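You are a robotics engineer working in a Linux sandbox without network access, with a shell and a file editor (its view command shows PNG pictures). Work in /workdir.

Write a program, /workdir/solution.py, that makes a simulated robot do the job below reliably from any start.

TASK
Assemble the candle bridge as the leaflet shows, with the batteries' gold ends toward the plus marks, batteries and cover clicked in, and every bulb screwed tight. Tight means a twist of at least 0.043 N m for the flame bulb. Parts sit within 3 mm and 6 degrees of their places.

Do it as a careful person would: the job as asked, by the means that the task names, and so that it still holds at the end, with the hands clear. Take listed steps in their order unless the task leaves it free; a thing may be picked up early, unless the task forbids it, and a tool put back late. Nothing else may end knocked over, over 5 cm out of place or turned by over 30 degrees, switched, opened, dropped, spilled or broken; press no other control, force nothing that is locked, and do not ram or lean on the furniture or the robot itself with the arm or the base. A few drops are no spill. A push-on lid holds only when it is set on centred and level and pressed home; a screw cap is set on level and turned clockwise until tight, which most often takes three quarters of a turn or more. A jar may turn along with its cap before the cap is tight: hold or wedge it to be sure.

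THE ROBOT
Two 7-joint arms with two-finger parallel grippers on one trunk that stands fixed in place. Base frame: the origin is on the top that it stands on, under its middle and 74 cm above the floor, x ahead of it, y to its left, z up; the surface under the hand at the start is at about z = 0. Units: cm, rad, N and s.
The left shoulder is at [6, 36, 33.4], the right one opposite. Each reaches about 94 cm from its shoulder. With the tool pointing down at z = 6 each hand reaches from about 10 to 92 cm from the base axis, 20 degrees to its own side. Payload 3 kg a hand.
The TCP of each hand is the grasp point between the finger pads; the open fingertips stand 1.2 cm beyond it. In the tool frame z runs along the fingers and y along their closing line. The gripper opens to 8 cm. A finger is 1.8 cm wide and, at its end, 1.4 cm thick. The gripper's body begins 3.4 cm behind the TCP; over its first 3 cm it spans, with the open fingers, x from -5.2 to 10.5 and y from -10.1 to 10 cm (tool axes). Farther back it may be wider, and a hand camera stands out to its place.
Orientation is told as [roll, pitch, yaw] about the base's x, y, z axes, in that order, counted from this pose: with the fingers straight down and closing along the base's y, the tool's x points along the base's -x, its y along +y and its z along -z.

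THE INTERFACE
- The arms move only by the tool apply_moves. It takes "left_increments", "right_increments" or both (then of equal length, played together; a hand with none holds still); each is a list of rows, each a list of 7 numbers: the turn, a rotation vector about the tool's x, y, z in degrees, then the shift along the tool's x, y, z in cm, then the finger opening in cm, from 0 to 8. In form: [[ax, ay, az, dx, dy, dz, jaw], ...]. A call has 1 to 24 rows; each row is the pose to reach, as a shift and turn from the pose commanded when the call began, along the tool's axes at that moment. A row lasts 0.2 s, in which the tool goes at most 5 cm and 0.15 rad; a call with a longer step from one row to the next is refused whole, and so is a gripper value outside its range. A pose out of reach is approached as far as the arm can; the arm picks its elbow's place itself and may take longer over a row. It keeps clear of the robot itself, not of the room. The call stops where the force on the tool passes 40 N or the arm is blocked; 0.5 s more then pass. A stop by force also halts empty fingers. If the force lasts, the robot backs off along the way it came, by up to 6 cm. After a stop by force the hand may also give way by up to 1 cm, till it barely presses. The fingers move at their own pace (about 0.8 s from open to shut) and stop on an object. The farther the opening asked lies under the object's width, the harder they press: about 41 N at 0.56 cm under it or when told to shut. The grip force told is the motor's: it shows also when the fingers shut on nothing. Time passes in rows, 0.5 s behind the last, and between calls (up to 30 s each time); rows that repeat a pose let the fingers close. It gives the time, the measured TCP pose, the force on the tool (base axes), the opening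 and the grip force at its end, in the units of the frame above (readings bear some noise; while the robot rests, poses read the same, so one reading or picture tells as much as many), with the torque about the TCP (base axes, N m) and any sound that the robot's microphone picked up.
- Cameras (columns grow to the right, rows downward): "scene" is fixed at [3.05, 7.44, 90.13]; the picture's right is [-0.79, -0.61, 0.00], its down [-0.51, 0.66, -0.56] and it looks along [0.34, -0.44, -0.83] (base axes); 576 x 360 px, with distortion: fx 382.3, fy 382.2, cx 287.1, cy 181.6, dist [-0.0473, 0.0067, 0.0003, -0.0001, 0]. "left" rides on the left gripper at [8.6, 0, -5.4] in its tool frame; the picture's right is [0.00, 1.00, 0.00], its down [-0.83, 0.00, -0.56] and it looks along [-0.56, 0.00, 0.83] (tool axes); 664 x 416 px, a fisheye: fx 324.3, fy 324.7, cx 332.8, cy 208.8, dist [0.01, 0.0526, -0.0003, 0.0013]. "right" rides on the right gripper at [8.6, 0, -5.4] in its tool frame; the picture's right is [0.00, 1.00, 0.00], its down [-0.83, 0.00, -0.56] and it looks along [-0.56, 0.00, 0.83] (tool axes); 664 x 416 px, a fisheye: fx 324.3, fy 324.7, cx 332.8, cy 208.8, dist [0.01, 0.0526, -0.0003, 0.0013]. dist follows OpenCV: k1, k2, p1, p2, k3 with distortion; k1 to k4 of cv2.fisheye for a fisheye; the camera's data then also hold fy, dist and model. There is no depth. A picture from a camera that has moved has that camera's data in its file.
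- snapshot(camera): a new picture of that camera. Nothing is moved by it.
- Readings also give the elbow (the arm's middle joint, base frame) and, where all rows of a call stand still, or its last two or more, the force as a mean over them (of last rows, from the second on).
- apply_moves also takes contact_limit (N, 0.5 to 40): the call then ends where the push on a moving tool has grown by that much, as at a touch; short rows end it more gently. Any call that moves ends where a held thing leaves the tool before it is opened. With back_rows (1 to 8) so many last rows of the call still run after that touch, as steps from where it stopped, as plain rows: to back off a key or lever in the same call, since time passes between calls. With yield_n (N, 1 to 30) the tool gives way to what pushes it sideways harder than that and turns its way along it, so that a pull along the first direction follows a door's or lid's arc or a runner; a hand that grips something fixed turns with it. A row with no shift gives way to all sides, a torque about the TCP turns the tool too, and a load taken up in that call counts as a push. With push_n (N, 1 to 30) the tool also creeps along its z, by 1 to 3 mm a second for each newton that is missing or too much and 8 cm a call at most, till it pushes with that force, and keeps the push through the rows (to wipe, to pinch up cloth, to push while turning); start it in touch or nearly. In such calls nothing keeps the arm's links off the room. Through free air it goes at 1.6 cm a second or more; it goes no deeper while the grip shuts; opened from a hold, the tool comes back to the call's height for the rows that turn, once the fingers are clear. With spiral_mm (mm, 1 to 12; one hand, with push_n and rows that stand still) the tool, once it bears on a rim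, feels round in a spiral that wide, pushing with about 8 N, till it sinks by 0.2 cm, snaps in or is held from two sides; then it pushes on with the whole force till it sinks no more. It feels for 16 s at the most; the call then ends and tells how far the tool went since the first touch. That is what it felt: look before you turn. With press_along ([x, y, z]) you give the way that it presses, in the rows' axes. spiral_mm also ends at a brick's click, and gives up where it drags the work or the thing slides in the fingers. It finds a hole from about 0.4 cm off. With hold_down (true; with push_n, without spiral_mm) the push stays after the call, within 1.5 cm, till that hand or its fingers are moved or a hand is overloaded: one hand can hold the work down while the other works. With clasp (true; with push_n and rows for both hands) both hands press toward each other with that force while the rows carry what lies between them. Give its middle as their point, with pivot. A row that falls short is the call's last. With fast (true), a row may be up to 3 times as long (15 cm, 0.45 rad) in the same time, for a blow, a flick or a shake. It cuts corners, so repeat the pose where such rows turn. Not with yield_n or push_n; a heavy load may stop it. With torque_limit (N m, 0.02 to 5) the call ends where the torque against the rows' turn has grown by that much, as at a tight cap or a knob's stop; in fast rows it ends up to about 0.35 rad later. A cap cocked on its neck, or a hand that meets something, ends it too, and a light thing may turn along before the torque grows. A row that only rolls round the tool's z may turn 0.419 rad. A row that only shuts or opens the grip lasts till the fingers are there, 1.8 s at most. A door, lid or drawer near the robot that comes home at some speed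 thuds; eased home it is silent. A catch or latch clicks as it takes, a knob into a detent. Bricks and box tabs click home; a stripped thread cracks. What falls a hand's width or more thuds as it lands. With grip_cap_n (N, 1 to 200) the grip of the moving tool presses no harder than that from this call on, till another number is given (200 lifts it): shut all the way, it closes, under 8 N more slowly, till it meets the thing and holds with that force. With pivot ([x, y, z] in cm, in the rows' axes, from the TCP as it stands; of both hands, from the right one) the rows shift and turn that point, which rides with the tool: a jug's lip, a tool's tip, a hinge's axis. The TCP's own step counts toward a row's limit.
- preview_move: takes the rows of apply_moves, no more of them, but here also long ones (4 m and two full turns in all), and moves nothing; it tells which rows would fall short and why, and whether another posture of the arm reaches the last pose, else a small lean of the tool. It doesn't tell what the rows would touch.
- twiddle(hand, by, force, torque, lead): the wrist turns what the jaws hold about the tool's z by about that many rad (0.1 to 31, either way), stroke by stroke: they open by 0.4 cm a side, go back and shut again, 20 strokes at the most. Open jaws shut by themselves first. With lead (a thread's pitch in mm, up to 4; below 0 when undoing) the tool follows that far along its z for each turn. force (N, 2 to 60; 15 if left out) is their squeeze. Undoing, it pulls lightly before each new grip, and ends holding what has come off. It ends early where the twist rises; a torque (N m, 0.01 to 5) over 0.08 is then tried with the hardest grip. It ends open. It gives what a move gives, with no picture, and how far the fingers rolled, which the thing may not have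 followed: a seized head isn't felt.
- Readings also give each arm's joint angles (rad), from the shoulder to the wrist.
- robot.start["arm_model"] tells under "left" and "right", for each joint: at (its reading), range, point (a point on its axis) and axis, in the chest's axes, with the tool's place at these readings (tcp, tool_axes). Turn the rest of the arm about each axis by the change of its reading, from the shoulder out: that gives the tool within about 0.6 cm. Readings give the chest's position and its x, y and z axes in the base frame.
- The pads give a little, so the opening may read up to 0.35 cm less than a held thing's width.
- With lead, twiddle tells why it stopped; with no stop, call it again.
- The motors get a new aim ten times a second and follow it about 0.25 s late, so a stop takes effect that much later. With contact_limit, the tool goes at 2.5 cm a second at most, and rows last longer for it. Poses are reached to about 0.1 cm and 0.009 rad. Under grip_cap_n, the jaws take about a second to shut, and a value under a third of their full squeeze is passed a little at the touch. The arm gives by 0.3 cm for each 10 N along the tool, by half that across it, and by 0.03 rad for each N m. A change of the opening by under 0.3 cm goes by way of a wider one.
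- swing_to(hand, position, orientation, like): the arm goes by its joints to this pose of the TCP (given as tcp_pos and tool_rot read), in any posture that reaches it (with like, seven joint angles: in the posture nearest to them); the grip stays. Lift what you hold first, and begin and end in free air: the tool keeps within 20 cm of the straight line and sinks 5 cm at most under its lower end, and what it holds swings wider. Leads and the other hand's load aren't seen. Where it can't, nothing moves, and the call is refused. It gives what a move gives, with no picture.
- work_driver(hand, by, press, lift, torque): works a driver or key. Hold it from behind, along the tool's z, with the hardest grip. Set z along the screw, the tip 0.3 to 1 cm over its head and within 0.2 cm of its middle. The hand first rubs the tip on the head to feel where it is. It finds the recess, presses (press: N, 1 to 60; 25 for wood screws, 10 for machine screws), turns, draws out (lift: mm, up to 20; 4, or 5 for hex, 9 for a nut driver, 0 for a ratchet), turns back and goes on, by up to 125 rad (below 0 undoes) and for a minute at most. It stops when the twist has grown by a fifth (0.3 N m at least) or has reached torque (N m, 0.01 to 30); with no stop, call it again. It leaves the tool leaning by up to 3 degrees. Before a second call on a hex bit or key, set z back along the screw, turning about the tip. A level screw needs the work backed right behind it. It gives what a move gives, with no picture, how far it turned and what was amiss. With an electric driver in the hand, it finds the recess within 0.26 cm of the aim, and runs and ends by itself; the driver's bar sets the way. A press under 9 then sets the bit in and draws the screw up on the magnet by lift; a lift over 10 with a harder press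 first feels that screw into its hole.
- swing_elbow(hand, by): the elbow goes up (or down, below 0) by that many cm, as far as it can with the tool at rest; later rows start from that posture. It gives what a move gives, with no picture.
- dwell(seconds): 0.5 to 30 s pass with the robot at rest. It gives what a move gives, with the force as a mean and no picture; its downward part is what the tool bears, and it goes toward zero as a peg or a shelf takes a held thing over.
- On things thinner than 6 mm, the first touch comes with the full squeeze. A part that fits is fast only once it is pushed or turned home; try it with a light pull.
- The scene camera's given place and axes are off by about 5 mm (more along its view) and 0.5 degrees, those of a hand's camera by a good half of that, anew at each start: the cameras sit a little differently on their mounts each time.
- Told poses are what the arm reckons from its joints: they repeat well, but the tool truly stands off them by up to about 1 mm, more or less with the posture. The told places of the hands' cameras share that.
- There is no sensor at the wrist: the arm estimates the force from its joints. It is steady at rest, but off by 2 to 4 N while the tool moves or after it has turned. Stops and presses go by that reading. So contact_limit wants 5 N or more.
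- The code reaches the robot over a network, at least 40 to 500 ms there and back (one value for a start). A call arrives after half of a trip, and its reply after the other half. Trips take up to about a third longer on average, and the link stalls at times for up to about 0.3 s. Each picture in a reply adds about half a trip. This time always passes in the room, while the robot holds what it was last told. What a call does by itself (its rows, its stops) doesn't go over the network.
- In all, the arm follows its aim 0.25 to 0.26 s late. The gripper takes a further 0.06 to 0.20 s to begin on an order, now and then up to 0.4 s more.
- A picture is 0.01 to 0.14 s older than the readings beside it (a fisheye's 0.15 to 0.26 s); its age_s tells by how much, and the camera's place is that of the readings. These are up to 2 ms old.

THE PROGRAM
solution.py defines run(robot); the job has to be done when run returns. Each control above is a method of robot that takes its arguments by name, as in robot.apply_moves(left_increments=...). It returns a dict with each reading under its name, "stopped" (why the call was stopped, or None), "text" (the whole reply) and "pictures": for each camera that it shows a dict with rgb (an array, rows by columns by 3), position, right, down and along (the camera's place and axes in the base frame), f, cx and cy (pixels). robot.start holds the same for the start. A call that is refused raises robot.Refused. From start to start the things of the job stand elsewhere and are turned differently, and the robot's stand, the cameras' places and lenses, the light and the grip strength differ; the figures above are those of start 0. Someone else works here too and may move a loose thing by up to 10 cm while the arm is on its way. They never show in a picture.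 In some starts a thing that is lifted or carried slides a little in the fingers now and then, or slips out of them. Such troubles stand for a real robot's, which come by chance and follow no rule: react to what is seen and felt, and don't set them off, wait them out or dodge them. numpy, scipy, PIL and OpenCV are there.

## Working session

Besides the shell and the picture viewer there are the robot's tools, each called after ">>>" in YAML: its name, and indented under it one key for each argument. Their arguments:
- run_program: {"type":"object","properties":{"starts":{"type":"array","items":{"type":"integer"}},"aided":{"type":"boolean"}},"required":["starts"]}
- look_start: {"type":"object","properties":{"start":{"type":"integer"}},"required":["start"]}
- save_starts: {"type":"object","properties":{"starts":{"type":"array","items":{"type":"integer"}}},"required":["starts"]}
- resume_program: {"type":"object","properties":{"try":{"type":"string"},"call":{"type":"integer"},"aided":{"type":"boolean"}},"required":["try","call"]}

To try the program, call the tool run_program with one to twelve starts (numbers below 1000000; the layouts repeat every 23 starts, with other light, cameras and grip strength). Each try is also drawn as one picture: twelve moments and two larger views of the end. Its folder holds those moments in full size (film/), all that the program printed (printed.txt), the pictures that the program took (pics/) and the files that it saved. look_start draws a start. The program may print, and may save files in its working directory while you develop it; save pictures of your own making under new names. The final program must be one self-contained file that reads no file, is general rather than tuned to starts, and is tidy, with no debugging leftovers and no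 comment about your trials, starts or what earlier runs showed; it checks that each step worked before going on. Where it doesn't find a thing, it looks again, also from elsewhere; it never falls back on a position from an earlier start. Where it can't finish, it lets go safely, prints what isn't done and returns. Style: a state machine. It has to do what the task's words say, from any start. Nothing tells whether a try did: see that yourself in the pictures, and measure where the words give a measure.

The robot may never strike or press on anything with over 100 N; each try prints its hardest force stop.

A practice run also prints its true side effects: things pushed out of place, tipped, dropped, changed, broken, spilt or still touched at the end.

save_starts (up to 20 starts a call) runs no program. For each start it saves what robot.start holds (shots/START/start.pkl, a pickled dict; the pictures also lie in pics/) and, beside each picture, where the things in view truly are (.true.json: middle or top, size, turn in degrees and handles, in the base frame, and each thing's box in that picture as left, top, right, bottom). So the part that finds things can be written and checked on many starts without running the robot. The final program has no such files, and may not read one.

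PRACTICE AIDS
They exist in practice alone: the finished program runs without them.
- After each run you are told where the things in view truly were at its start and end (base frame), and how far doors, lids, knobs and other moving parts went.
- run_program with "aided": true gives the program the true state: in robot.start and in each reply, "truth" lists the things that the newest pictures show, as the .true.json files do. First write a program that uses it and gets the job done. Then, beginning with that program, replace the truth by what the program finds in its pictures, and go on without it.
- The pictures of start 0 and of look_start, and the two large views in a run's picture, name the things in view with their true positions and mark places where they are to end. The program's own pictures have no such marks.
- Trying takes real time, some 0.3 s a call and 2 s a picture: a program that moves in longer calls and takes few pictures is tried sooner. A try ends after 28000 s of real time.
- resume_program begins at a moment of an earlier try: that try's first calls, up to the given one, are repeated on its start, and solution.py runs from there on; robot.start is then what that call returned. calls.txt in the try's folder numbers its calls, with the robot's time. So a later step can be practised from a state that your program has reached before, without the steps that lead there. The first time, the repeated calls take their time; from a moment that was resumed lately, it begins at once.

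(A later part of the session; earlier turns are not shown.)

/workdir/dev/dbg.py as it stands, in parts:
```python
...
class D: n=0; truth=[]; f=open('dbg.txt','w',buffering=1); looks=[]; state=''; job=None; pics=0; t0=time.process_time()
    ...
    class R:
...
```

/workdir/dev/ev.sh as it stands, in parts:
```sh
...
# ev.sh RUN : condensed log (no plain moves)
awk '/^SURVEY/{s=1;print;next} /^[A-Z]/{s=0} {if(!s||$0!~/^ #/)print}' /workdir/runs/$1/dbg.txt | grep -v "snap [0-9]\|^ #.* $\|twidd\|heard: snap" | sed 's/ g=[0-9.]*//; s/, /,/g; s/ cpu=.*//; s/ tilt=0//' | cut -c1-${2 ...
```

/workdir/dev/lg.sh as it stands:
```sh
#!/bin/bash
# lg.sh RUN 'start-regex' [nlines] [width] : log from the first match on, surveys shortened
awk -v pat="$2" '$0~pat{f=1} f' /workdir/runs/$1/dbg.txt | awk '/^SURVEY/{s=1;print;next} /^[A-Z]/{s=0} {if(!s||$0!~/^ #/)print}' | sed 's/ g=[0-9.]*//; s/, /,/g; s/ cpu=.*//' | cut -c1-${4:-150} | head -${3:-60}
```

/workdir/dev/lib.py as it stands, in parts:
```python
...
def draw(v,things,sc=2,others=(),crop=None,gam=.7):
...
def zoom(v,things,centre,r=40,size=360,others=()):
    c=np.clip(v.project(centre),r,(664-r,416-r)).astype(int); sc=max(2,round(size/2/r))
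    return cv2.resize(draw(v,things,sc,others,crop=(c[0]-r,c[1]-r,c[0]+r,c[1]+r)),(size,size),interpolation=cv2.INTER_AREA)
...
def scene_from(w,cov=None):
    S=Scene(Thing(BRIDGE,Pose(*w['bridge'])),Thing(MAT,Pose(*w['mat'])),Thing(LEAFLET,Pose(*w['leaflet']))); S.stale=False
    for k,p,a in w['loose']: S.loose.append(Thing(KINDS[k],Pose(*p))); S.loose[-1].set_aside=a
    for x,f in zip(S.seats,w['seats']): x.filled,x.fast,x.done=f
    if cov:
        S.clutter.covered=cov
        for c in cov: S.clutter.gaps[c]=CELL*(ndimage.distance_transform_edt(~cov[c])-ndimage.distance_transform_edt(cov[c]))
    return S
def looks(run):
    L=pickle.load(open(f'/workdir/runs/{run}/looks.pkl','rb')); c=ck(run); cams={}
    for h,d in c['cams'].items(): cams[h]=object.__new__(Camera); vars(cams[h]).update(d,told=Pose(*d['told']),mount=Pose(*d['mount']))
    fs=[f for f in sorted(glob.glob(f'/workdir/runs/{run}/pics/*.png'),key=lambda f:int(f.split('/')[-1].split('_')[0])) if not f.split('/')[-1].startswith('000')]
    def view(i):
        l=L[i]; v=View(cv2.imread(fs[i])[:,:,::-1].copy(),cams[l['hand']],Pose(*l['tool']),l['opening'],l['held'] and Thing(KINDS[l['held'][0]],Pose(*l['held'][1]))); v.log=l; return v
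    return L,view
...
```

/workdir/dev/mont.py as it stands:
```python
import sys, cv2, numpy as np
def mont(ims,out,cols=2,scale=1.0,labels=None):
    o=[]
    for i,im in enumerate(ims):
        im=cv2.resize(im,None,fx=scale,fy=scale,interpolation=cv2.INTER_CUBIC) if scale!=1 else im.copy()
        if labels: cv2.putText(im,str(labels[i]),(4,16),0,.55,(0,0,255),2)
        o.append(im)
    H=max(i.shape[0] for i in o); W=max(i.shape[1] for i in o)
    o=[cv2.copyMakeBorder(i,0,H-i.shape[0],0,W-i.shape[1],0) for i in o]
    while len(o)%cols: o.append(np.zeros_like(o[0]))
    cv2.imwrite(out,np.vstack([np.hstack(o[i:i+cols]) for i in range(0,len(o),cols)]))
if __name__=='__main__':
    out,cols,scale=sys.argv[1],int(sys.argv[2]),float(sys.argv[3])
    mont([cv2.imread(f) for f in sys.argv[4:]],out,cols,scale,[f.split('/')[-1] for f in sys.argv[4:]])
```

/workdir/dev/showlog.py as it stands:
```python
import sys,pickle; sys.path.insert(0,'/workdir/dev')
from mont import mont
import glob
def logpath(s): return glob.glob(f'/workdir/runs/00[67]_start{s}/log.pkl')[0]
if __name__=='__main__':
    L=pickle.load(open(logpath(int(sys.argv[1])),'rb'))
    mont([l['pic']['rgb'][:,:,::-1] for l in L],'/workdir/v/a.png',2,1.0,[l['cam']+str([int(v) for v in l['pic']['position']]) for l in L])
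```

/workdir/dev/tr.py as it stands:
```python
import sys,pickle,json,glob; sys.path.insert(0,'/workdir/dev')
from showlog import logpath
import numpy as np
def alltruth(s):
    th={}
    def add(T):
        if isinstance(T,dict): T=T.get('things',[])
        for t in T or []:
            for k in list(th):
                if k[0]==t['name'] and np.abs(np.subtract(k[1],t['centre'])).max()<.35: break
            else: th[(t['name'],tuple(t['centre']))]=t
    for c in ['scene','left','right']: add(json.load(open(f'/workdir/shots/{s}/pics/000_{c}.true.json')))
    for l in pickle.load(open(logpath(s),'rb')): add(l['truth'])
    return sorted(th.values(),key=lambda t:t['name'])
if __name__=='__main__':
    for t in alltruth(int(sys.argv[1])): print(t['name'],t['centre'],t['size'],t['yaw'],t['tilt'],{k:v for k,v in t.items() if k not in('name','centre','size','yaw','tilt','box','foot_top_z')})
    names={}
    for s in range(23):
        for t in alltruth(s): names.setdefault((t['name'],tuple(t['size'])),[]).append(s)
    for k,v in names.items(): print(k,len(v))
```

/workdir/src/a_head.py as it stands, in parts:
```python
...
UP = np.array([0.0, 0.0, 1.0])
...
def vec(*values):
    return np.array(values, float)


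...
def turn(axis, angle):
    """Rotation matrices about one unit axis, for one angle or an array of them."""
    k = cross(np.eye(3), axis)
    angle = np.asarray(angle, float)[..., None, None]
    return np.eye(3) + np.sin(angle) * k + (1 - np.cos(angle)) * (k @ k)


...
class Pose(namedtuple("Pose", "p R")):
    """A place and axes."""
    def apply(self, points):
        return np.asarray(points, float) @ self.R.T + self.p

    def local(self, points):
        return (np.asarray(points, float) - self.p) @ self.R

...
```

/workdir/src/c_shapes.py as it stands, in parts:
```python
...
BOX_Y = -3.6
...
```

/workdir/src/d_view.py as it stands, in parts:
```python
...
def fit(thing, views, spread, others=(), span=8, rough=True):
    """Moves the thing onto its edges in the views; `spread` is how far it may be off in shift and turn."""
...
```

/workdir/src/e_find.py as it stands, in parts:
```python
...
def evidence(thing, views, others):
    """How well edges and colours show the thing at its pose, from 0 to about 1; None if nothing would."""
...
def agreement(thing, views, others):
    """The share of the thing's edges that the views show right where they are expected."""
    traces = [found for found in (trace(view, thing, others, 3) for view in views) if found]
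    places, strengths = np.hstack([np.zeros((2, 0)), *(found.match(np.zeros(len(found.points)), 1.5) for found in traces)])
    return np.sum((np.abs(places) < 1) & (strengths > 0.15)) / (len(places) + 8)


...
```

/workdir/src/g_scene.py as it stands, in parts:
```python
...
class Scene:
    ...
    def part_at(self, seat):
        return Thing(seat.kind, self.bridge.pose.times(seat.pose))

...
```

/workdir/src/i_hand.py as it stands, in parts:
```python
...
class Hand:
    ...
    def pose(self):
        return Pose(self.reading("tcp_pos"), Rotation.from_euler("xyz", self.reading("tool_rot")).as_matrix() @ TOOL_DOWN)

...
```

View /workdir/runs/028_start10/film.png

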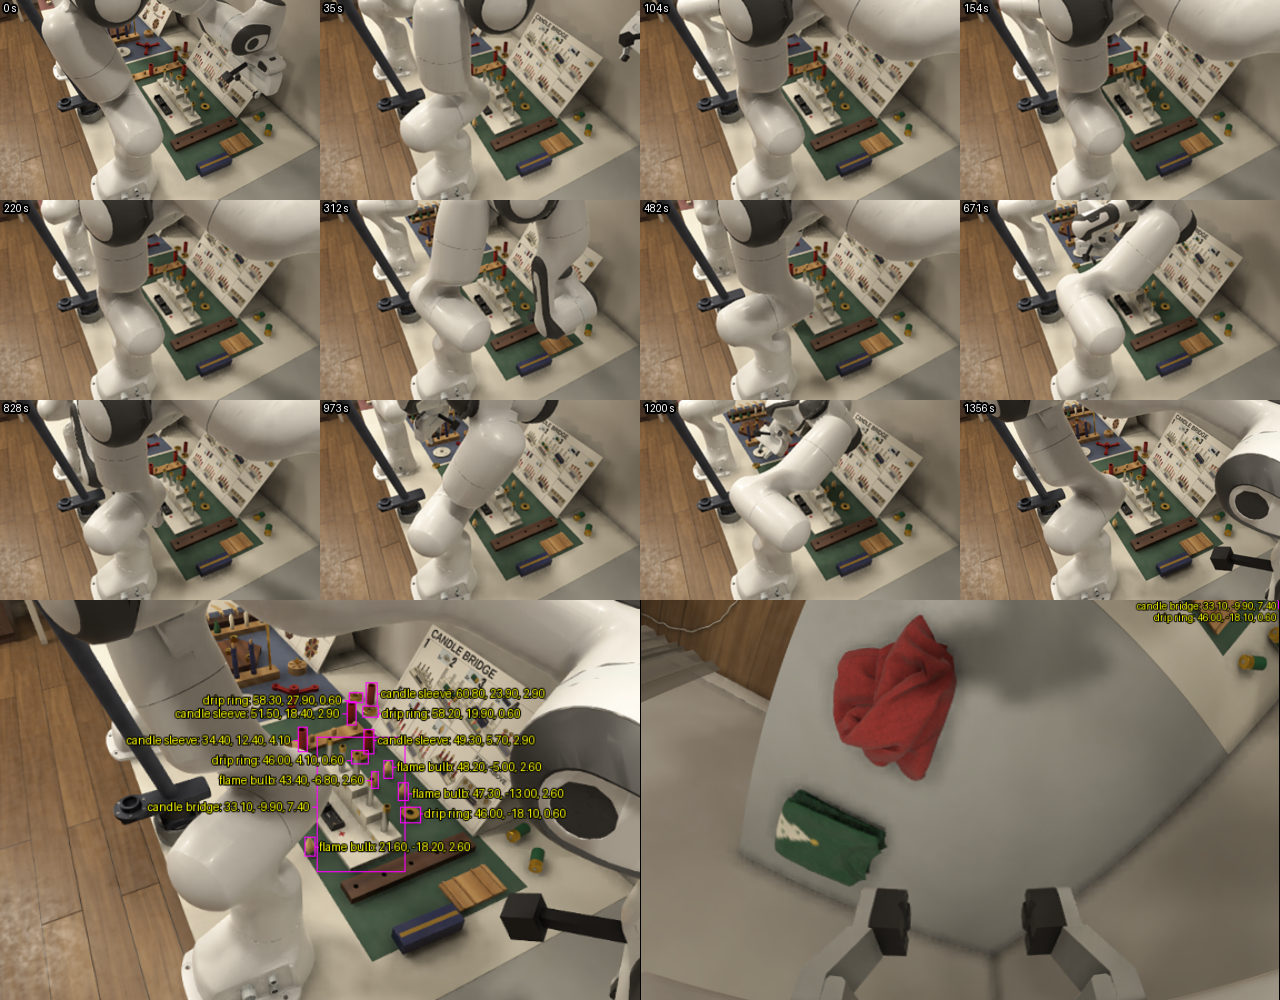

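```bash
cd /workdir; dev/lg.sh 027_start115 '^CARRY drip ring at -12' 64 175 | grep -v "snap [0-9]"
```

```text
CARRY drip ring at -12 cm
 #145 swing r t=214 p=[51.63,-29.9,23.35] r=[0.61,-0.11,-1.15] F=[-0.5,-5.0,-3.0] o=3.66 [0.8,-0.2,-0.4,2.7,1.2,-0.1,0.2] 
 swing_to REFUSED : it found no way there; nothing moved [33.1,-35.8,18.8] [1.07,-0.57,-0.92,2.81,2.41,-0.51,0.66]
 swing_to REFUSED : it found no way there; nothing moved [44.9,-37.4,22.6] [0.92,-0.37,-0.68,2.76,1.82,-0.31,0.42]
 #146 swing r t=215 p=[49.06,-34.41,23.81] r=[0.63,0.12,-1.58] F=[0.1,-4.3,-2.5] o=3.66 [0.8,-0.3,-0.5,2.8,1.5,-0.2,0.3] 
 #147 swing r t=216 p=[44.83,-37.36,22.57] r=[0.48,0.34,-2.05] F=[-1.2,-4.3,-3.3] o=3.66 [0.9,-0.4,-0.7,2.8,1.9,-0.3,0.4] 
 #148 swing r t=218 p=[33.1,-35.8,18.82] r=[-0.13,0.28,-3.04] F=[-1.8,-4.0,-4.2] o=3.66 [1.1,-0.6,-0.9,2.8,2.4,-0.5,0.6] 
 swing_to REFUSED : it found no way there; nothing moved [27.0,-35.1,15.3] [1.1,-0.54,-0.89,2.95,2.39,-0.49,0.58]
 #149 apply r t=219 p=[26.94,-35.17,15.31] r=[-0.08,0.18,-2.83] F=[-0.9,-4.2,-3.7] o=3.66  
 swing_to REFUSED : it found no way there; nothing moved [24.2,-36.2,14.2] [1.17,-0.46,-0.91,2.97,2.4,-0.53,0.61]
 #150 apply r t=221 p=[24.16,-36.18,14.15] r=[-0.01,0.06,-2.79] F=[-0.9,-4.3,-4.1] o=3.66  
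 swing_to REFUSED : it found no way there; nothing moved [23.4,-37.7,12.7] [1.19,-0.4,-1.0,2.98,2.38,-0.49,0.67]
 swing_to REFUSED : it found no way there; nothing moved [23.7,-37.0,13.5] [1.08,-0.38,-0.89,2.96,2.49,-0.48,0.5]
 #151 apply r t=222 p=[23.77,-37.05,13.46] r=[-0.01,0.04,-2.84] F=[-1.1,-3.7,-3.4] o=3.66  
 swing_to REFUSED : it found no way there; nothing moved [23.4,-37.7,12.7] [1.19,-0.4,-1.0,2.98,2.38,-0.49,0.67]
 swing_to REFUSED : it found no way there; nothing moved [23.4,-37.5,13.3] [1.02,-0.34,-0.87,2.95,2.54,-0.46,0.44]
 swing_to REFUSED : it found no way there; nothing moved [23.5,-37.3,13.4] [0.94,-0.31,-0.81,2.94,2.62,-0.44,0.33]
 #152 apply r t=223 p=[23.52,-37.34,13.46] r=[0.0,0.03,-2.84] F=[-0.4,-4.3,-5.2] o=3.66  
 swing_to REFUSED : it found no way there; nothing moved [23.4,-37.5,13.3] [1.02,-0.34,-0.87,2.95,2.54,-0.46,0.44]
 swing_to REFUSED : it found no way there; nothing moved [23.5,-37.5,13.4] [0.93,-0.31,-0.8,2.94,2.62,-0.45,0.34]
 #153 apply r t=224 p=[23.47,-37.39,13.37] r=[-0.01,0.02,-2.85] F=[-0.6,-3.7,-3.5] o=3.66  
 swing_to REFUSED : it found no way there; nothing moved [23.4,-37.5,13.3] [1.02,-0.34,-0.87,2.95,2.54,-0.46,0.44]
 #154 apply r t=225 p=[23.37,-37.55,13.22] r=[0.0,0.03,-2.86] F=[-0.8,-5.4,-2.9] o=3.66  
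 swing_to REFUSED : it found no way there; nothing moved [23.4,-37.7,12.7] [1.19,-0.4,-1.0,2.98,2.38,-0.49,0.67]
 swing_to REFUSED : it found no way there; nothing moved [23.3,-37.8,13.2] [1.01,-0.34,-0.87,2.96,2.54,-0.46,0.45]
 swing_to REFUSED : it found no way there; nothing moved [23.3,-37.7,13.3] [0.92,-0.31,-0.8,2.95,2.62,-0.44,0.35]
 #155 apply r t=226 p=[23.32,-37.64,13.35] r=[0.0,0.02,-2.87] F=[-1.0,-4.3,-5.0] o=3.66  
 swing_to REFUSED : it found no way there; nothing moved [23.3,-37.8,13.2] [1.01,-0.34,-0.87,2.96,2.54,-0.46,0.45]
 #156 apply r t=226 p=[23.32,-37.79,13.15] r=[-0.01,0.02,-2.87] F=[-0.9,-4.4,-4.2] o=3.66  
 swing_to REFUSED : it found no way there; nothing moved [23.4,-37.7,12.7] [1.19,-0.4,-1.0,2.98,2.38,-0.49,0.67]
 swing_to REFUSED : it found no way there; nothing moved [23.2,-37.9,13.1] [1.02,-0.34,-0.88,2.96,2.54,-0.46,0.44]
 #157 apply r t=227 p=[23.27,-37.89,13.15] r=[-0.0,0.02,-2.88] F=[-1.8,-4.2,-4.1] o=3.66  
 swing_to REFUSED : it found no way there; nothing moved [23.4,-37.7,12.7] [1.19,-0.4,-1.0,2.98,2.38,-0.49,0.67]
 #158 apply r t=228 p=[23.35,-37.68,12.69] r=[-0.0,0.02,-2.88] F=[-0.9,-5.1,-4.4] o=3.66  
ALIGN drip ring at -12 cm
   held d=[-0.06,-0.0,-0.07] rot=[0.0,-0.01,0.0] ev=0.28 ag=0.56 err=[-0.11,0.0,0.01] tilt=1
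   bridge agree=0.63 p=[32.88,-45.7,0.02] err=[0.08,-0.0,0.02] tilt=0 yaw=-23.8/-24.0
 #161 apply r t=230 p=[23.3,-37.69,12.77] r=[0.01,0.0,-2.87] F=[-0.4,-5.0,-4.2] o=3.66  
   held d=[-0.06,-0.0,-0.07] rot=[0.0,-0.01,-0.0] ev=0.26 ag=0.59 err=[-0.13,-0.01,-0.02] tilt=0
   bridge agree=0.62 p=[32.87,-45.7,0.0] err=[0.07,-0.0,0.0] tilt=0 yaw=-23.7/-24.0
 #164 apply r t=233 p=[23.39,-37.61,12.68] r=[0.0,0.01,-2.87] F=[-0.5,-4.5,-4.1] o=3.66  
INSERT drip ring at -12 cm
 #165 apply* r t=235 p=[23.32,-37.64,11.11] r=[0.0,0.01,-2.87] F=[-1.5,-0.8,-0.3] o=3.66  
 #166 apply* r t=236 p=[23.32,-37.63,11.12] r=[0.0,0.01,-2.87] F=[-0.3,-0.3,-0.4] o=3.66  ["right hand out of reach,approached as far as the arm can: row 1 (row 1: the arm wou
 #167 apply r t=236 p=[23.41,-37.64,12.65] r=[0.0,0.01,-2.87] F=[0.7,-0.2,-2.2] o=3.66  
ALIGN drip ring at -12 cm
   held d=[-0.06,-0.0,-0.07] rot=[0.0,-0.01,0.0] ev=0.29 ag=0.61 err=[-0.04,-0.04,0.05] tilt=0
   bridge agree=0.60 p=[32.86,-45.68,-0.0] err=[0.06,0.02,-0.0] tilt=0 yaw=-23.7/-24.0
 #170 apply r t=239 p=[23.31,-37.57,12.75] r=[0.0,0.0,-2.88] F=[1.5,-0.1,-0.8] o=3.66  
   held d=[-0.06,-0.0,-0.07] rot=[0.0,-0.01,0.0] ev=0.30 ag=0.59 err=[-0.14,0.03,0.06] tilt=0
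   bridge agree=0.60 p=[32.85,-45.68,0.0] err=[0.05,0.02,0.0] tilt=0 yaw=-23.7/-24.0
 #173 apply r t=241 p=[23.42,-37.63,12.72] r=[0.01,0.01,-2.87] F=[0.7,-0.2,-1.4] o=3.66  
INSERT drip ring at -12 cm
 #174 apply* r t=243 p=[23.32,-37.64,11.07] r=[0.01,0.01,-2.87] F=[0.1,0.7,1.2] o=3.66  
 #175 apply* r t=244 p=[23.33,-37.64,11.0] r=[0.01,0.01,-2.87] F=[0.0,0.0,-0.5] o=3.66  ["right hand out of reach,approached as far as the arm can: row 1 (row 1: the arm would
 #176 apply r t=245 p=[23.42,-37.68,12.74] r=[0.0,0.02,-2.87] F=[0.3,0.5,-1.4] o=3.66  
ALIGN drip ring at -12 cm
   held d=[-0.06,-0.0,-0.07] rot=[0.0,-0.01,0.0] ev=0.29 ag=0.59 err=[-0.1,0.02,0.09] tilt=1
   bridge agree=0.60 p=[32.87,-45.68,0.03] err=[0.07,0.02,0.03] tilt=0 yaw=-23.7/-24.0
```

```bash
cd /workdir; grep -n -B9 "met something" runs/027_start115/dbg.txt | grep -v "snap [0-9]\|REFUSED" | sed 's/ g=[0-9.]*//; s/, /,/g' | cut -c1-215 | head -22; echo; grep -n -B12 "met something" runs/027_start96/dbg.txt | grep -v "snap [0-9]\|REFUSED" | sed 's/ g=[0-9.]*//; s/, /,/g' | cut -c1-215
```

```text
928- #587 swing r t=728 p=[22.47,-19.5,16.29] r=[0.0,-0.52,-2.35] F=[0.4,0.6,2.2] o=2.81 [-1.2,0.9,1.8,2.8,-0.8,1.4,-2.5] 
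930-   sleeve ev=0.71 p=[17.84,-24.07,2.9] ax=[0.0,0.0,1.0] err=[0.04,0.03,0.0] tilt=0 
931- #590 apply r t=730 p=[20.39,-21.42,11.15] r=[0.0,-0.52,-2.36] F=[0.0,1.3,1.5] o=3.22  
933-   sleeve ev=0.68 p=[17.63,-24.27,2.9] ax=[0.0,0.0,1.0] err=[-0.17,-0.17,0.0] tilt=0 
934- #593 apply r t=733 p=[19.16,-22.82,8.54] r=[0.0,-0.52,-2.36] F=[0.5,2.0,2.2] o=3.22  
935-PICK sleeve at +12 cm cpu=94/315
936- #594 apply* r t=735 p=[18.22,-23.64,6.22] r=[0.0,-0.52,-2.36] F=[0.6,0.6,1.0] o=3.22  ["right hand out of reach,approached as far as the arm can: row 6 (row 6: the arm would meet the robot's body; "]
937:  TROUBLE the hand met something on its way to the sleeve
--
944- #598 swing r t=744 p=[23.39,-20.96,16.31] r=[-0.0,-0.52,-2.61] F=[0.0,-1.2,-0.8] o=4.21 [-1.3,1.1,1.8,2.8,-0.8,1.5,-2.3] 
946-   sleeve ev=0.63 p=[17.61,-24.25,2.9] ax=[-0.0,-0.0,1.0] err=[-0.19,-0.15,0.0] tilt=0 
947- #601 apply r t=747 p=[20.72,-22.46,11.14] r=[0.0,-0.53,-2.62] F=[1.0,-0.7,0.8] o=3.22  
949-   sleeve ev=0.54 p=[17.54,-24.27,2.9] ax=[0.0,-0.0,1.0] err=[-0.26,-0.17,0.0] tilt=0 
950- #604 apply r t=750 p=[19.46,-23.21,8.46] r=[0.0,-0.53,-2.62] F=[0.3,-0.9,0.7] o=3.22  
951-PICK sleeve at +12 cm cpu=99/315
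952- #605 apply* r t=751 p=[18.69,-23.61,6.9] r=[0.0,-0.52,-2.62] F=[-0.8,0.0,-1.6] o=3.22  ["right hand out of reach,approached as far as the arm can: row 5 (row 5: the arm would meet the robot's body; "]
953:  TROUBLE the hand met something on its way to the sleeve
--
960- #609 swing r t=760 p=[20.88,-18.55,16.3] r=[-0.0,-0.52,-2.09] F=[-2.2,0.9,-1.0] o=4.21 [-1.1,1.0,1.8,2.8,-0.8,1.5,-2.5] 
962-   sleeve ev=0.70 p=[17.79,-24.13,2.9] ax=[-0.0,-0.0,1.0] err=[-0.01,-0.03,0.0] tilt=0 
963- #612 apply r t=763 p=[19.57,-20.95,11.14] r=[-0.0,-0.52,-2.09] F=[-0.7,1.4,-1.1] o=3.22  
965-   sleeve ev=0.66 p=[17.78,-24.09,2.9] ax=[0.0,0.0,1.0] err=[-0.02,0.01,0.0] tilt=0 

411- #302 swing l t=590 p=[37.32,7.65,30.0] r=[0.0,-0.25,-2.62] F=[1.4,-0.4,-0.9] o=4.49 [0.5,-0.3,0.2,2.5,0.3,1.1,-2.2] 
412- #303 swing l t=592 p=[22.32,16.63,16.93] r=[-0.92,0.08,-1.97] F=[2.7,-0.2,-3.3] o=4.49 [0.1,0.0,0.6,2.6,0.2,1.5,-1.3] 
413- #304 swing l t=594 p=[10.51,23.91,20.7] r=[-1.5,0.74,-2.22] F=[5.3,-2.3,-5.4] o=4.49 [-0.4,0.3,1.2,2.7,0.1,1.8,-0.5] 
414- #305 swing l t=598 p=[20.13,17.43,16.35] r=[-0.0,0.52,-0.52] F=[4.7,-1.1,-1.1] o=4.49 [-1.2,1.1,1.8,2.8,-0.8,1.4,1.0] 
416-   sleeve ev=0.21 p=[14.43,20.61,2.9] ax=[0.0,0.0,1.0] err=[0.03,-0.09,-0.0] tilt=0 
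417- #308 apply l t=602 p=[17.63,18.8,11.12] r=[0.0,0.53,-0.52] F=[4.7,-1.9,-2.3] o=3.2  
419-   sleeve ev=0.52 p=[14.45,20.62,2.9] ax=[-0.0,0.0,1.0] err=[0.05,-0.08,-0.0] tilt=0 
420- #311 apply l t=606 p=[16.31,19.55,8.5] r=[0.0,0.52,-0.52] F=[4.2,-2.6,-3.1] o=3.2  
421-PICK drip ring at +6 cm cpu=73/308
422- #312 apply* l t=608 p=[15.31,20.12,6.62] r=[0.0,0.52,-0.52] F=[0.7,0.1,2.8] o=3.2  ["left hand out of reach,approached as far as the arm can: row 5 (row 5: the arm would meet the robot's body; s"]
423:  TROUBLE the hand met something on its way to the sleeve
--
560-LOOK drip ring at +0 cm cpu=123/329
561- #425 swing l t=859 p=[37.49,-4.5,30.06] r=[0.0,-0.51,2.61] F=[-0.4,-1.1,-3.0] o=4.25 [0.6,0.2,0.2,1.8,0.1,1.6,-2.8] 
562- #426 swing l t=862 p=[16.61,2.91,20.93] r=[-0.91,-0.1,-2.82] F=[2.1,-1.6,-2.8] o=4.25 [0.0,0.5,1.2,2.2,-0.2,1.7,-1.3] 
563- #427 swing l t=866 p=[14.35,14.19,16.3] r=[0.0,0.52,-1.57] F=[4.4,-0.4,-1.7] o=4.25 [-0.7,0.9,1.8,2.8,-0.8,1.5,0.4] 
565-   sleeve ev=0.52 p=[14.38,20.65,2.9] ax=[-0.0,0.0,1.0] err=[-0.02,-0.05,0.0] tilt=0 
566- #430 apply l t=870 p=[14.4,16.94,11.13] r=[-0.0,0.52,-1.57] F=[3.6,-0.6,-3.9] o=3.26  
568-   sleeve ev=0.52 p=[14.41,20.62,2.9] ax=[-0.0,-0.0,1.0] err=[0.01,-0.08,-0.0] tilt=0 
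569- #433 apply l t=874 p=[14.39,18.51,8.56] r=[0.0,0.52,-1.57] F=[3.9,-1.0,-2.6] o=3.26  
570-PICK drip ring at +0 cm cpu=124/329
571- #434 apply* l t=877 p=[14.48,20.15,5.55] r=[-0.0,0.52,-1.57] F=[-1.3,-0.3,0.9] o=3.26  ["left hand out of reach,approached as far as the arm can: row 9 (row 9: the arm would meet the robot's body; s"]
572:  TROUBLE the hand met something on its way to the sleeve
```

```bash
cd /workdir; dev/lg.sh 027_start110 '^CARRY cover' 75 165 | grep -v "snap [0-9]\|REFUSED" | head -56
```

```text
CARRY cover at +0 cm
 #127 swing r t=209 p=[51.31,-70.51,29.14] r=[-0.33,-0.87,0.17] F=[4.0,3.2,-0.4] o=3.98 [-1.9,-0.1,1.2,2.4,1.8,0.4,-2.3] 
 #128 swing r t=212 p=[38.74,-58.4,22.62] r=[-0.15,-0.37,0.08] F=[2.5,1.2,1.1] o=3.98 [-2.3,0.4,1.9,2.5,2.4,-0.5,-3.0] 
 #129 swing r t=213 p=[33.89,-55.39,17.79] r=[0.04,-0.3,-0.1] F=[2.8,1.8,0.8] o=3.98 [-2.3,0.4,1.7,2.5,2.6,-0.5,-3.2] 
 #130 swing r t=214 p=[23.0,-54.0,13.44] r=[-0.01,-0.0,0.07] F=[1.9,0.9,0.3] o=3.98 [-2.3,0.3,1.7,2.7,2.5,-0.5,-3.2] 
ALIGN cover at +0 cm
   held d=[-0.01,0.03,0.04] rot=[-0.01,0.0,0.0] ev=0.46 ag=0.67 
   bridge agree=0.60 p=[20.23,-57.72,0.01] err=[0.03,-0.02,0.01] tilt=0 yaw=-176.4/-176.0
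 #133 apply r t=217 p=[23.1,-53.98,8.29] r=[-0.0,0.0,0.07] F=[0.7,0.6,0.1] o=3.98  
   held d=[-0.01,0.02,0.05] rot=[0.0,0.01,-0.0] ev=0.45 ag=0.64 
   bridge agree=0.57 p=[20.23,-57.73,0.0] err=[0.03,-0.03,0.0] tilt=0 yaw=-176.3/-176.0
 #136 apply r t=219 p=[23.12,-53.93,8.38] r=[0.0,-0.01,0.07] F=[0.5,1.1,0.0] o=3.98  
INSERT cover at +0 cm
 #137 apply* r t=222 p=[23.03,-53.96,7.14] r=[0.0,-0.01,0.07] F=[0.3,-0.6,0.8] o=3.98  
 #138 apply r t=222 p=[23.16,-53.89,8.39] r=[0.0,-0.01,0.07] F=[0.8,-0.7,0.3] o=3.98  
ALIGN cover at +0 cm
   held d=[-0.01,0.02,0.05] rot=[-0.0,0.01,0.0] ev=0.44 ag=0.64 
   bridge agree=0.52 p=[20.28,-57.75,-0.0] err=[0.08,-0.05,-0.0] tilt=0 yaw=-176.4/-176.0
 #141 apply r t=225 p=[23.15,-53.91,8.39] r=[0.0,-0.01,0.07] F=[0.8,-0.8,0.2] o=3.98  
   held d=[-0.01,0.02,0.05] rot=[-0.0,0.01,0.0] ev=0.45 ag=0.62 
   bridge agree=0.50 p=[20.27,-57.74,0.0] err=[0.07,-0.04,0.0] tilt=0 yaw=-176.4/-176.0
 #144 apply r t=227 p=[23.09,-54.0,8.39] r=[0.0,-0.01,0.06] F=[1.3,-0.7,0.2] o=3.98  
INSERT cover at +0 cm
 #145 apply* r t=230 p=[23.08,-54.03,7.15] r=[0.0,-0.01,0.06] F=[-1.1,0.2,-0.2] o=3.98  
 #146 apply r t=230 p=[23.07,-54.0,8.39] r=[-0.0,-0.0,0.06] F=[-1.3,-0.6,-1.2] o=3.98  
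ALIGN cover at +0 cm
   held d=[-0.01,0.02,0.05] rot=[-0.0,0.01,-0.0] ev=0.44 ag=0.60 
   bridge agree=0.51 p=[20.26,-57.74,-0.02] err=[0.06,-0.04,-0.02] tilt=0 yaw=-176.3/-176.0
 #149 apply r t=233 p=[23.27,-53.91,8.35] r=[0.0,-0.01,0.07] F=[-1.3,-0.4,-0.5] o=3.98  
   held d=[-0.01,0.02,0.05] rot=[-0.0,0.01,0.0] ev=0.45 ag=0.62 
   bridge agree=0.53 p=[20.25,-57.74,-0.02] err=[0.05,-0.04,-0.02] tilt=0 yaw=-176.4/-176.0
 #152 apply r t=235 p=[23.26,-53.96,8.35] r=[-0.0,-0.0,0.06] F=[-0.6,-0.2,0.0] o=3.98  
INSERT cover at +0 cm
 #153 apply* r t=238 p=[23.38,-53.93,7.15] r=[-0.0,-0.01,0.06] F=[0.4,0.8,1.2] o=3.98  
 #154 apply r t=238 p=[23.17,-54.0,8.36] r=[-0.0,-0.01,0.06] F=[-0.6,1.0,-1.3] o=3.98  
ALIGN cover at +0 cm
   held d=[-0.01,0.02,0.05] rot=[-0.0,0.01,-0.0] ev=0.44 ag=0.61 
   bridge agree=0.49 p=[20.25,-57.74,0.0] err=[0.05,-0.04,0.0] tilt=0 yaw=-176.4/-176.0
 #157 apply r t=241 p=[22.9,-54.0,8.42] r=[-0.0,-0.01,0.06] F=[-0.4,0.6,-1.0] o=3.98  
   held d=[-0.01,0.02,0.05] rot=[-0.0,0.01,0.0] ev=0.44 ag=0.61 
   bridge agree=0.50 p=[20.24,-57.73,0.01] err=[0.04,-0.03,0.01] tilt=0 yaw=-176.4/-176.0
 #160 apply r t=243 p=[22.88,-54.01,8.28] r=[0.0,-0.01,0.06] F=[-0.1,0.8,-0.8] o=3.98  
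INSERT cover at +0 cm
 #161 apply* r t=246 p=[22.81,-53.97,7.16] r=[-0.0,-0.01,0.06] F=[-0.4,-1.2,0.1] o=3.98  
 #162 apply r t=246 p=[22.95,-54.01,8.24] r=[-0.0,-0.01,0.06] F=[-0.4,-1.1,-1.9] o=3.98  
ALIGN cover at +0 cm
   held d=[-0.01,0.02,0.05] rot=[-0.0,0.01,0.0] ev=0.45 ag=0.66 
   bridge agree=0.41 p=[20.13,-57.59,0.08] err=[-0.07,0.11,0.08] tilt=0 yaw=-176.5/-176.0
   bridge agree=0.18 p=[24.19,-58.38,-0.0] err=[3.99,-0.68,-0.0] tilt=0 yaw=95.6/-176.0
   bridge agree=0.11 p=[19.48,-62.15,0.03] err=[-0.72,-4.45,0.03] tilt=0 yaw=-61.7/-176.0
   bridge agree=0.26 p=[26.47,-64.51,0.01] err=[6.27,-6.81,0.01] tilt=0 yaw=137.7/-176.0
  TROUBLE the bridge is not to be seen at its place
RECOVER cover at +0 cm
 #166 apply r t=251 p=[22.92,-54.03,13.03] r=[0.0,-0.01,0.06] F=[-0.2,-0.8,-1.3] o=3.98  
CHOOSE cover at +0 cm
SURVEY cover at +0 cm
```

```bash
cd /workdir; dev/lg.sh 027_start110 '^SURVEY cover' 75 165 | grep -v "snap [0-9]\|REFUSED\| swing " | head -50; grep -n "snap" runs/027_start110/dbg.txt | sed -n '18,44p' | awk '{printf "%s%s:%s ", $1,$2,$4}'; grep -n "battery ev\|heard" runs/027_start110/dbg.txt | cut -c1-200 | sed 's/ g=[0-9.]*//; s/, /,/g'
```

```text
SURVEY cover at +0 cm
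   bridge agree=0.66 p=[20.24,-57.85,-0.05] err=[0.04,-0.15,-0.05] tilt=0 yaw=-176.1/-176.0
   cover ev=0.01 p=[20.0,-54.25,2.7] ax=[0.0,0.0,1.0]  
CHOOSE cover at +0 cm
CARRY cover at +0 cm
ALIGN cover at +0 cm
   held d=[-0.01,0.02,0.05] rot=[-0.01,-0.01,0.0] ev=0.46 ag=0.71 
   bridge agree=0.60 p=[20.25,-57.73,0.02] err=[0.05,-0.03,0.02] tilt=0 yaw=-176.3/-176.0
 #204 apply r t=320 p=[23.08,-53.93,8.38] r=[-0.01,0.0,0.07] F=[-0.8,0.4,-0.7] o=3.98  
   held d=[-0.01,0.01,0.06] rot=[-0.0,0.0,-0.0] ev=0.43 ag=0.64 
   bridge agree=0.57 p=[20.24,-57.73,0.02] err=[0.04,-0.03,0.02] tilt=0 yaw=-176.3/-176.0
 #207 apply r t=323 p=[23.05,-54.0,8.36] r=[0.0,-0.0,0.06] F=[0.2,0.2,-0.6] o=3.98  
INSERT cover at +0 cm
 #208 apply* r t=325 p=[23.1,-54.03,7.28] r=[-0.0,0.0,0.06] F=[-0.2,-0.6,-0.1] o=3.98  
RELEASE cover at +0 cm
 #209 apply r t=327 p=[23.1,-54.03,7.27] r=[-0.0,-0.0,0.06] F=[0.1,-0.7,0.0] o=4.58  
 #210 apply r t=328 p=[23.07,-53.96,12.85] r=[-0.0,-0.0,0.06] F=[-0.7,-0.1,-0.6] o=4.58  
CHECK cover at +0 cm
   bridge agree=0.60 p=[20.23,-57.73,0.04] err=[0.03,-0.03,0.04] tilt=0 yaw=-176.4/-176.0
   cover ev=0.52 p=[19.92,-54.1,3.48] ax=[-0.0,0.0,1.0]  off=[-0.08,0.04,0.7]
PRESS cover at +0 cm
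 #218 apply r t=347 p=[20.03,-54.16,8.03] r=[-0.0,0.0,-1.51] F=[0.6,0.8,1.2] o=0.0  
 #219 apply r t=348 p=[19.94,-54.15,8.15] r=[-0.0,0.0,-1.51] F=[0.4,0.9,1.1] o=0.0  
 #220 apply* r t=350 p=[19.99,-54.14,7.27] r=[0.0,0.0,-1.51] F=[0.0,0.6,6.3] o=0.0  
 #221 apply r t=350 p=[19.99,-54.13,7.98] r=[-0.0,0.0,-1.51] F=[-0.7,-0.2,-1.5] o=0.0  
 #222 apply r t=352 p=[19.98,-54.15,12.92] r=[0.0,0.0,-1.5] F=[-0.3,-1.6,-2.5] o=5.98  
  TROUBLE the cover at +0 cm did not click in
RECOVER cover at +0 cm
 #224 apply r t=354 p=[19.95,-54.16,12.94] r=[0.0,0.0,-1.5] F=[-0.7,-1.8,-2.2] o=6.99  
 #225 apply r t=355 p=[19.95,-54.17,14.97] r=[0.0,0.0,-1.5] F=[-1.3,-1.0,-2.5] o=6.99  
CHOOSE cover at +0 cm
CHECK cover at +0 cm
   bridge agree=0.67 p=[20.22,-57.76,0.03] err=[0.02,-0.06,0.03] tilt=0 yaw=-176.1/-176.0
   cover ev=0.25 p=[19.99,-54.26,4.05] ax=[-0.09,-0.01,1.0]  off=[0.02,-0.09,1.27]
   bridge agree=0.66 p=[20.25,-57.75,0.01] err=[0.05,-0.05,0.01] tilt=0 yaw=-176.2/-176.0
   cover ev=0.09 p=[19.95,-54.32,3.76] ax=[-0.05,-0.02,1.0]  off=[-0.06,-0.15,1.0]
   cover ev=0.32 p=[19.1,-54.16,4.14] ax=[-0.21,-0.0,0.98]  
CHOOSE cover at +0 cm
SURVEY cover at +0 cm
   bridge agree=0.68 p=[20.18,-57.84,-0.09] err=[-0.02,-0.14,-0.09] tilt=0 yaw=-176.0/-176.0
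   cover ev=0.01 p=[19.93,-54.25,2.66] ax=[0.0,0.0,1.0]  
CHOOSE cover at +0 cm
   right cost=0.0 sleeve at [45.0,-14.2,4.0] grip=0 ASIDE
LOOK cover at +0 cm
   sleeve ev=0.46 p=[45.12,-14.06,3.78] ax=[-0.0,-0.0,1.0] err=[0.12,0.14,-0.22] tilt=0 
83:#73:16 91:#77:17 94:#80:18 101:#86:19 111:#94:20 115:#97:21 125:#103:22 133:#108:r 137:#112:23 146:#117:24 149:#120:25 156:#126:26 164:#132:27 168:#135:28 176:#140:29 180:#143:30 188:#148:31 192:#151:32 200:#156:33 204:#159:34 212:#164:35 232:#175:36 234:#178:37 236:#181:38 238:#184:39 240:#187:40 245:#193:41 29:   battery ev=0.66 p=[52.46,-90.68,1.29] ax=[-1.0,0.07,0.0]  
32:   battery ev=0.00 p=[52.46,-90.68,1.29] ax=[-1.0,0.07,0.0]  
38:   battery ev=0.64 p=[61.41,-87.77,1.29] ax=[-0.97,-0.24,0.0]  
41:   battery ev=0.63 p=[61.41,-87.82,1.29] ax=[-0.97,-0.24,0.0]  
72:   battery ev=0.65 p=[22.85,-53.94,3.26] ax=[-1.0,-0.07,0.01]  off=[0.08,0.02,0.65]
79: #69 apply* r t=121 p=[22.73,-54.06,4.98] r=[0.0,0.0,-1.77] F=[0.4,0.7,12.3] o=0.0  ['heard: snap']
85:   battery ev=0.50 p=[22.83,-53.95,2.47] ax=[-1.0,-0.06,0.01]  off=[0.05,0.02,-0.16]
92:   battery ev=0.47 p=[32.56,-77.36,1.29] ax=[0.81,0.58,0.0]  
95:   battery ev=0.39 p=[32.55,-77.37,1.29] ax=[0.81,0.58,0.0]  
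127:   battery ev=0.54 p=[17.24,-54.3,3.27] ax=[-1.0,-0.08,0.01]  off=[0.09,0.04,0.63]
133: #108 apply* r t=178 p=[17.11,-54.34,4.98] r=[0.0,0.0,-1.76] F=[0.7,-1.0,2.5] o=0.0  ['heard: snap']
139:   battery ev=0.51 p=[17.26,-54.37,2.46] ax=[-1.0,-0.08,-0.01]  off=[0.06,0.01,-0.2]
```

```bash
cd /workdir/dev; export OMP_NUM_THREADS=1 OPENBLAS_NUM_THREADS=1; cat > t45.py <<'E'
from lib import *
L,view=looks('027_start110'); idx=[i for i,l in enumerate(L) if l['seat']==2 and l['state'] in('ALIGN','CHECK')]
print([(i,L[i]['state']) for i in idx])
ims=[]
for i in [23,28]+[i for i in idx if L[i]['state']=='CHECK'][:4]:
    v=view(i); B=Pose(*L[i]['world']['bridge']); ims.append(zoom(v,[],B.apply([0,BOX_Y,3]),r=150,size=450))
cv2.imwrite('/tmp/a.png',np.vstack([np.hstack(ims[:3]),np.hstack((ims[3:]+ims)[:3])]))
E
python3 t45.py
```

```text
[(27, 'ALIGN'), (28, 'ALIGN'), (29, 'ALIGN'), (30, 'ALIGN'), (31, 'ALIGN'), (32, 'ALIGN'), (33, 'ALIGN'), (34, 'ALIGN'), (35, 'ALIGN'), (43, 'ALIGN'), (44, 'ALIGN'), (45, 'CHECK'), (46, 'CHECK'), (47, 'CHECK'), (59, 'ALIGN'), (60, 'ALIGN')]
```

View /tmp/a.png

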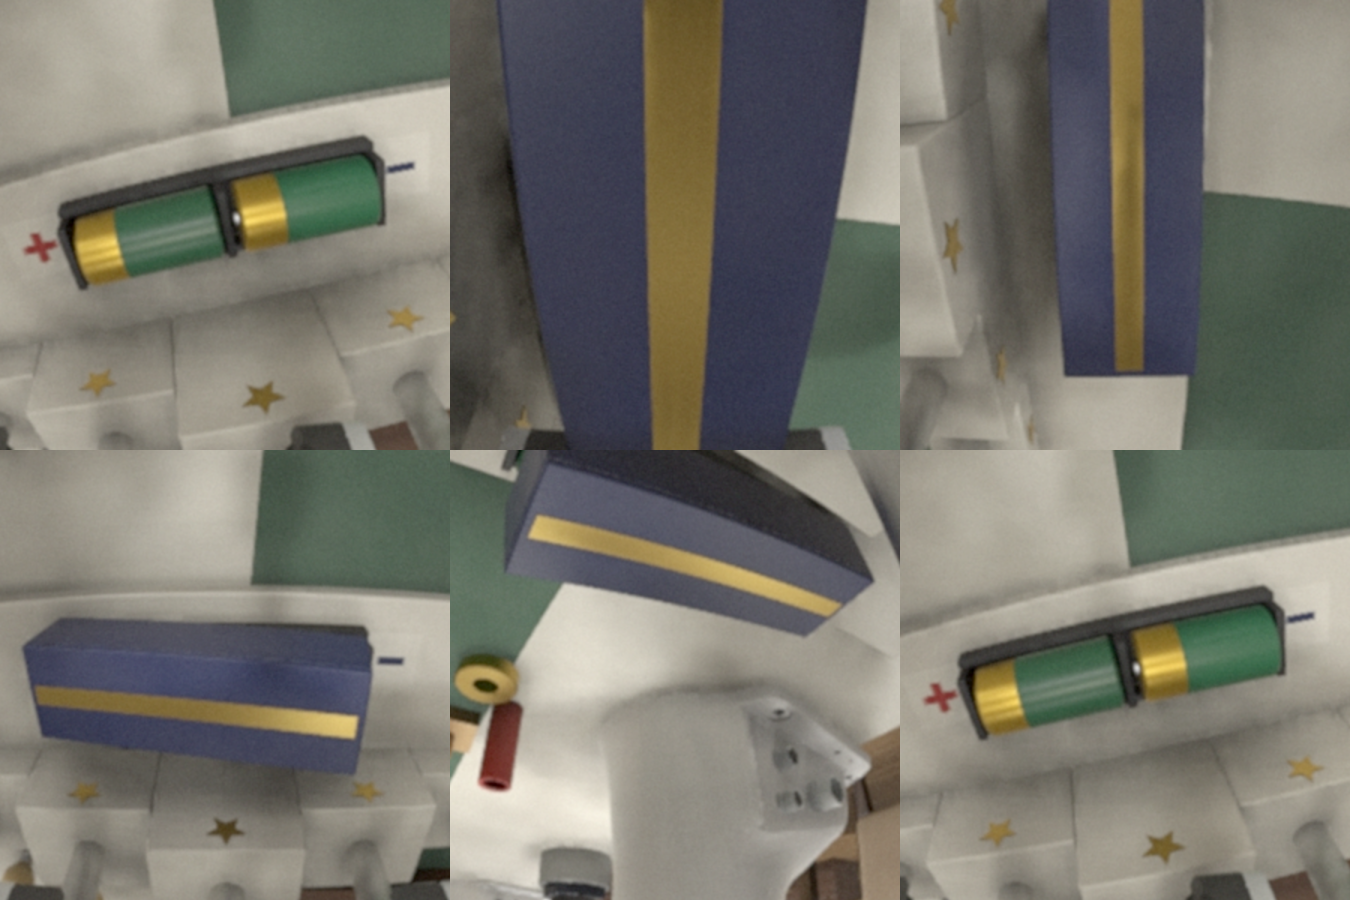

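```bash
cd /workdir/dev; export OMP_NUM_THREADS=1 OPENBLAS_NUM_THREADS=1; grep -n "^ #21[1-9]\|^ #220" ../runs/027_start110/dbg.txt | cut -c1-200; cat > t45.py <<'E'
from lib import *
L,view=looks('027_start110'); v=view(45); S=scene_from(L[45]['world']); seat=S.seats[2]; ims=[]
for dz,pit in ((0.7,0),(1.8,0),(1.2,.1),(1.2,-.1)):
    c=S.part_at(seat); p0=c.pose; c.pose=Pose(p0.p+dz*UP,p0.R@turn(vec(0,1,0),pit))
    fit(c,[v],(0.2,0.2,0.3,.03,.05,.03),[],span=10); print(dz,pit,S.bridge.pose.local(c.pose.p)-seat.pose.p,S.bridge.pose.R.T@c.axis,evidence(c,[v],[]),agreement(c,[v],[]))
    ims.append(draw(v,[c],sc=1))
cv2.imwrite('/tmp/a.png',np.vstack([np.hstack(ims[:2]),np.hstack(ims[2:])]))
E
python3 t45.py
```

```text
272: #212 snap 45 
276: #213 swing r t=335 p=[44.0, -54.2, 14.18] r=[0.06, -0.51, -0.18] F=[1.1, 0.2, -0.3] o=4.58 g=0.1 [0.0, 0.2, -0.8, 2.7, -1.3, -0.5, 0.8] 
277: #214 swing r t=338 p=[50.26, -63.72, 20.98] r=[0.0, -0.79, -0.53] F=[2.9, 0.8, -0.2] o=4.58 g=0.0 [-0.4, 0.1, -0.2, 2.7, -0.1, -0.5, 0.1] 
278: #215 swing r t=342 p=[30.8, -54.89, 16.54] r=[-0.14, -0.4, -1.11] F=[2.3, 0.2, 0.2] o=4.58 g=0.1 [-1.5, -0.0, 1.3, 2.7, 2.2, -0.5, -1.3] 
279: #216 swing r t=343 p=[23.68, -52.46, 8.65] r=[-0.02, 0.05, -1.21] F=[0.4, 0.0, -0.3] o=4.58 g=0.1 [-1.8, 0.4, 1.2, 2.7, 2.3, -0.5, -1.7] 
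280: #217 swing r t=344 p=[20.02, -54.14, 8.02] r=[-0.0, 0.0, -1.51] F=[0.6, 1.4, 1.6] o=4.58 g=0.1 [-1.9, 0.3, 1.2, 2.8, 2.3, -0.3, -1.5] 
281: #218 apply r t=347 p=[20.03, -54.16, 8.03] r=[-0.0, 0.0, -1.51] F=[0.6, 0.8, 1.2] o=0.0 g=31.6  
282: #219 apply r t=348 p=[19.94, -54.15, 8.15] r=[-0.0, 0.0, -1.51] F=[0.4, 0.9, 1.1] o=0.0 g=32.1  
283: #220 apply* r t=350 p=[19.99, -54.14, 7.27] r=[0.0, 0.0, -1.51] F=[0.0, 0.6, 6.3] o=0.0 g=32.1  
0.7 0 [ 0.765 -0.031  1.05 ] [ 0.105 -0.008  0.994] 0.7847284675023743 0.6886792452830188
1.8 0 [-0.057 -0.044  1.52 ] [ 0.202 -0.004  0.979] 0.5360498147937147 0.7678571428571429
1.2 0.1 [-0.002 -0.055  1.486] [0.21  0.003 0.978] 0.5366139901758301 0.7678571428571429
1.2 -0.1 [ 0.355 -0.043  0.929] [ 0.02  -0.004  1.   ] 0.6001983212102247 0.5909090909090909
```

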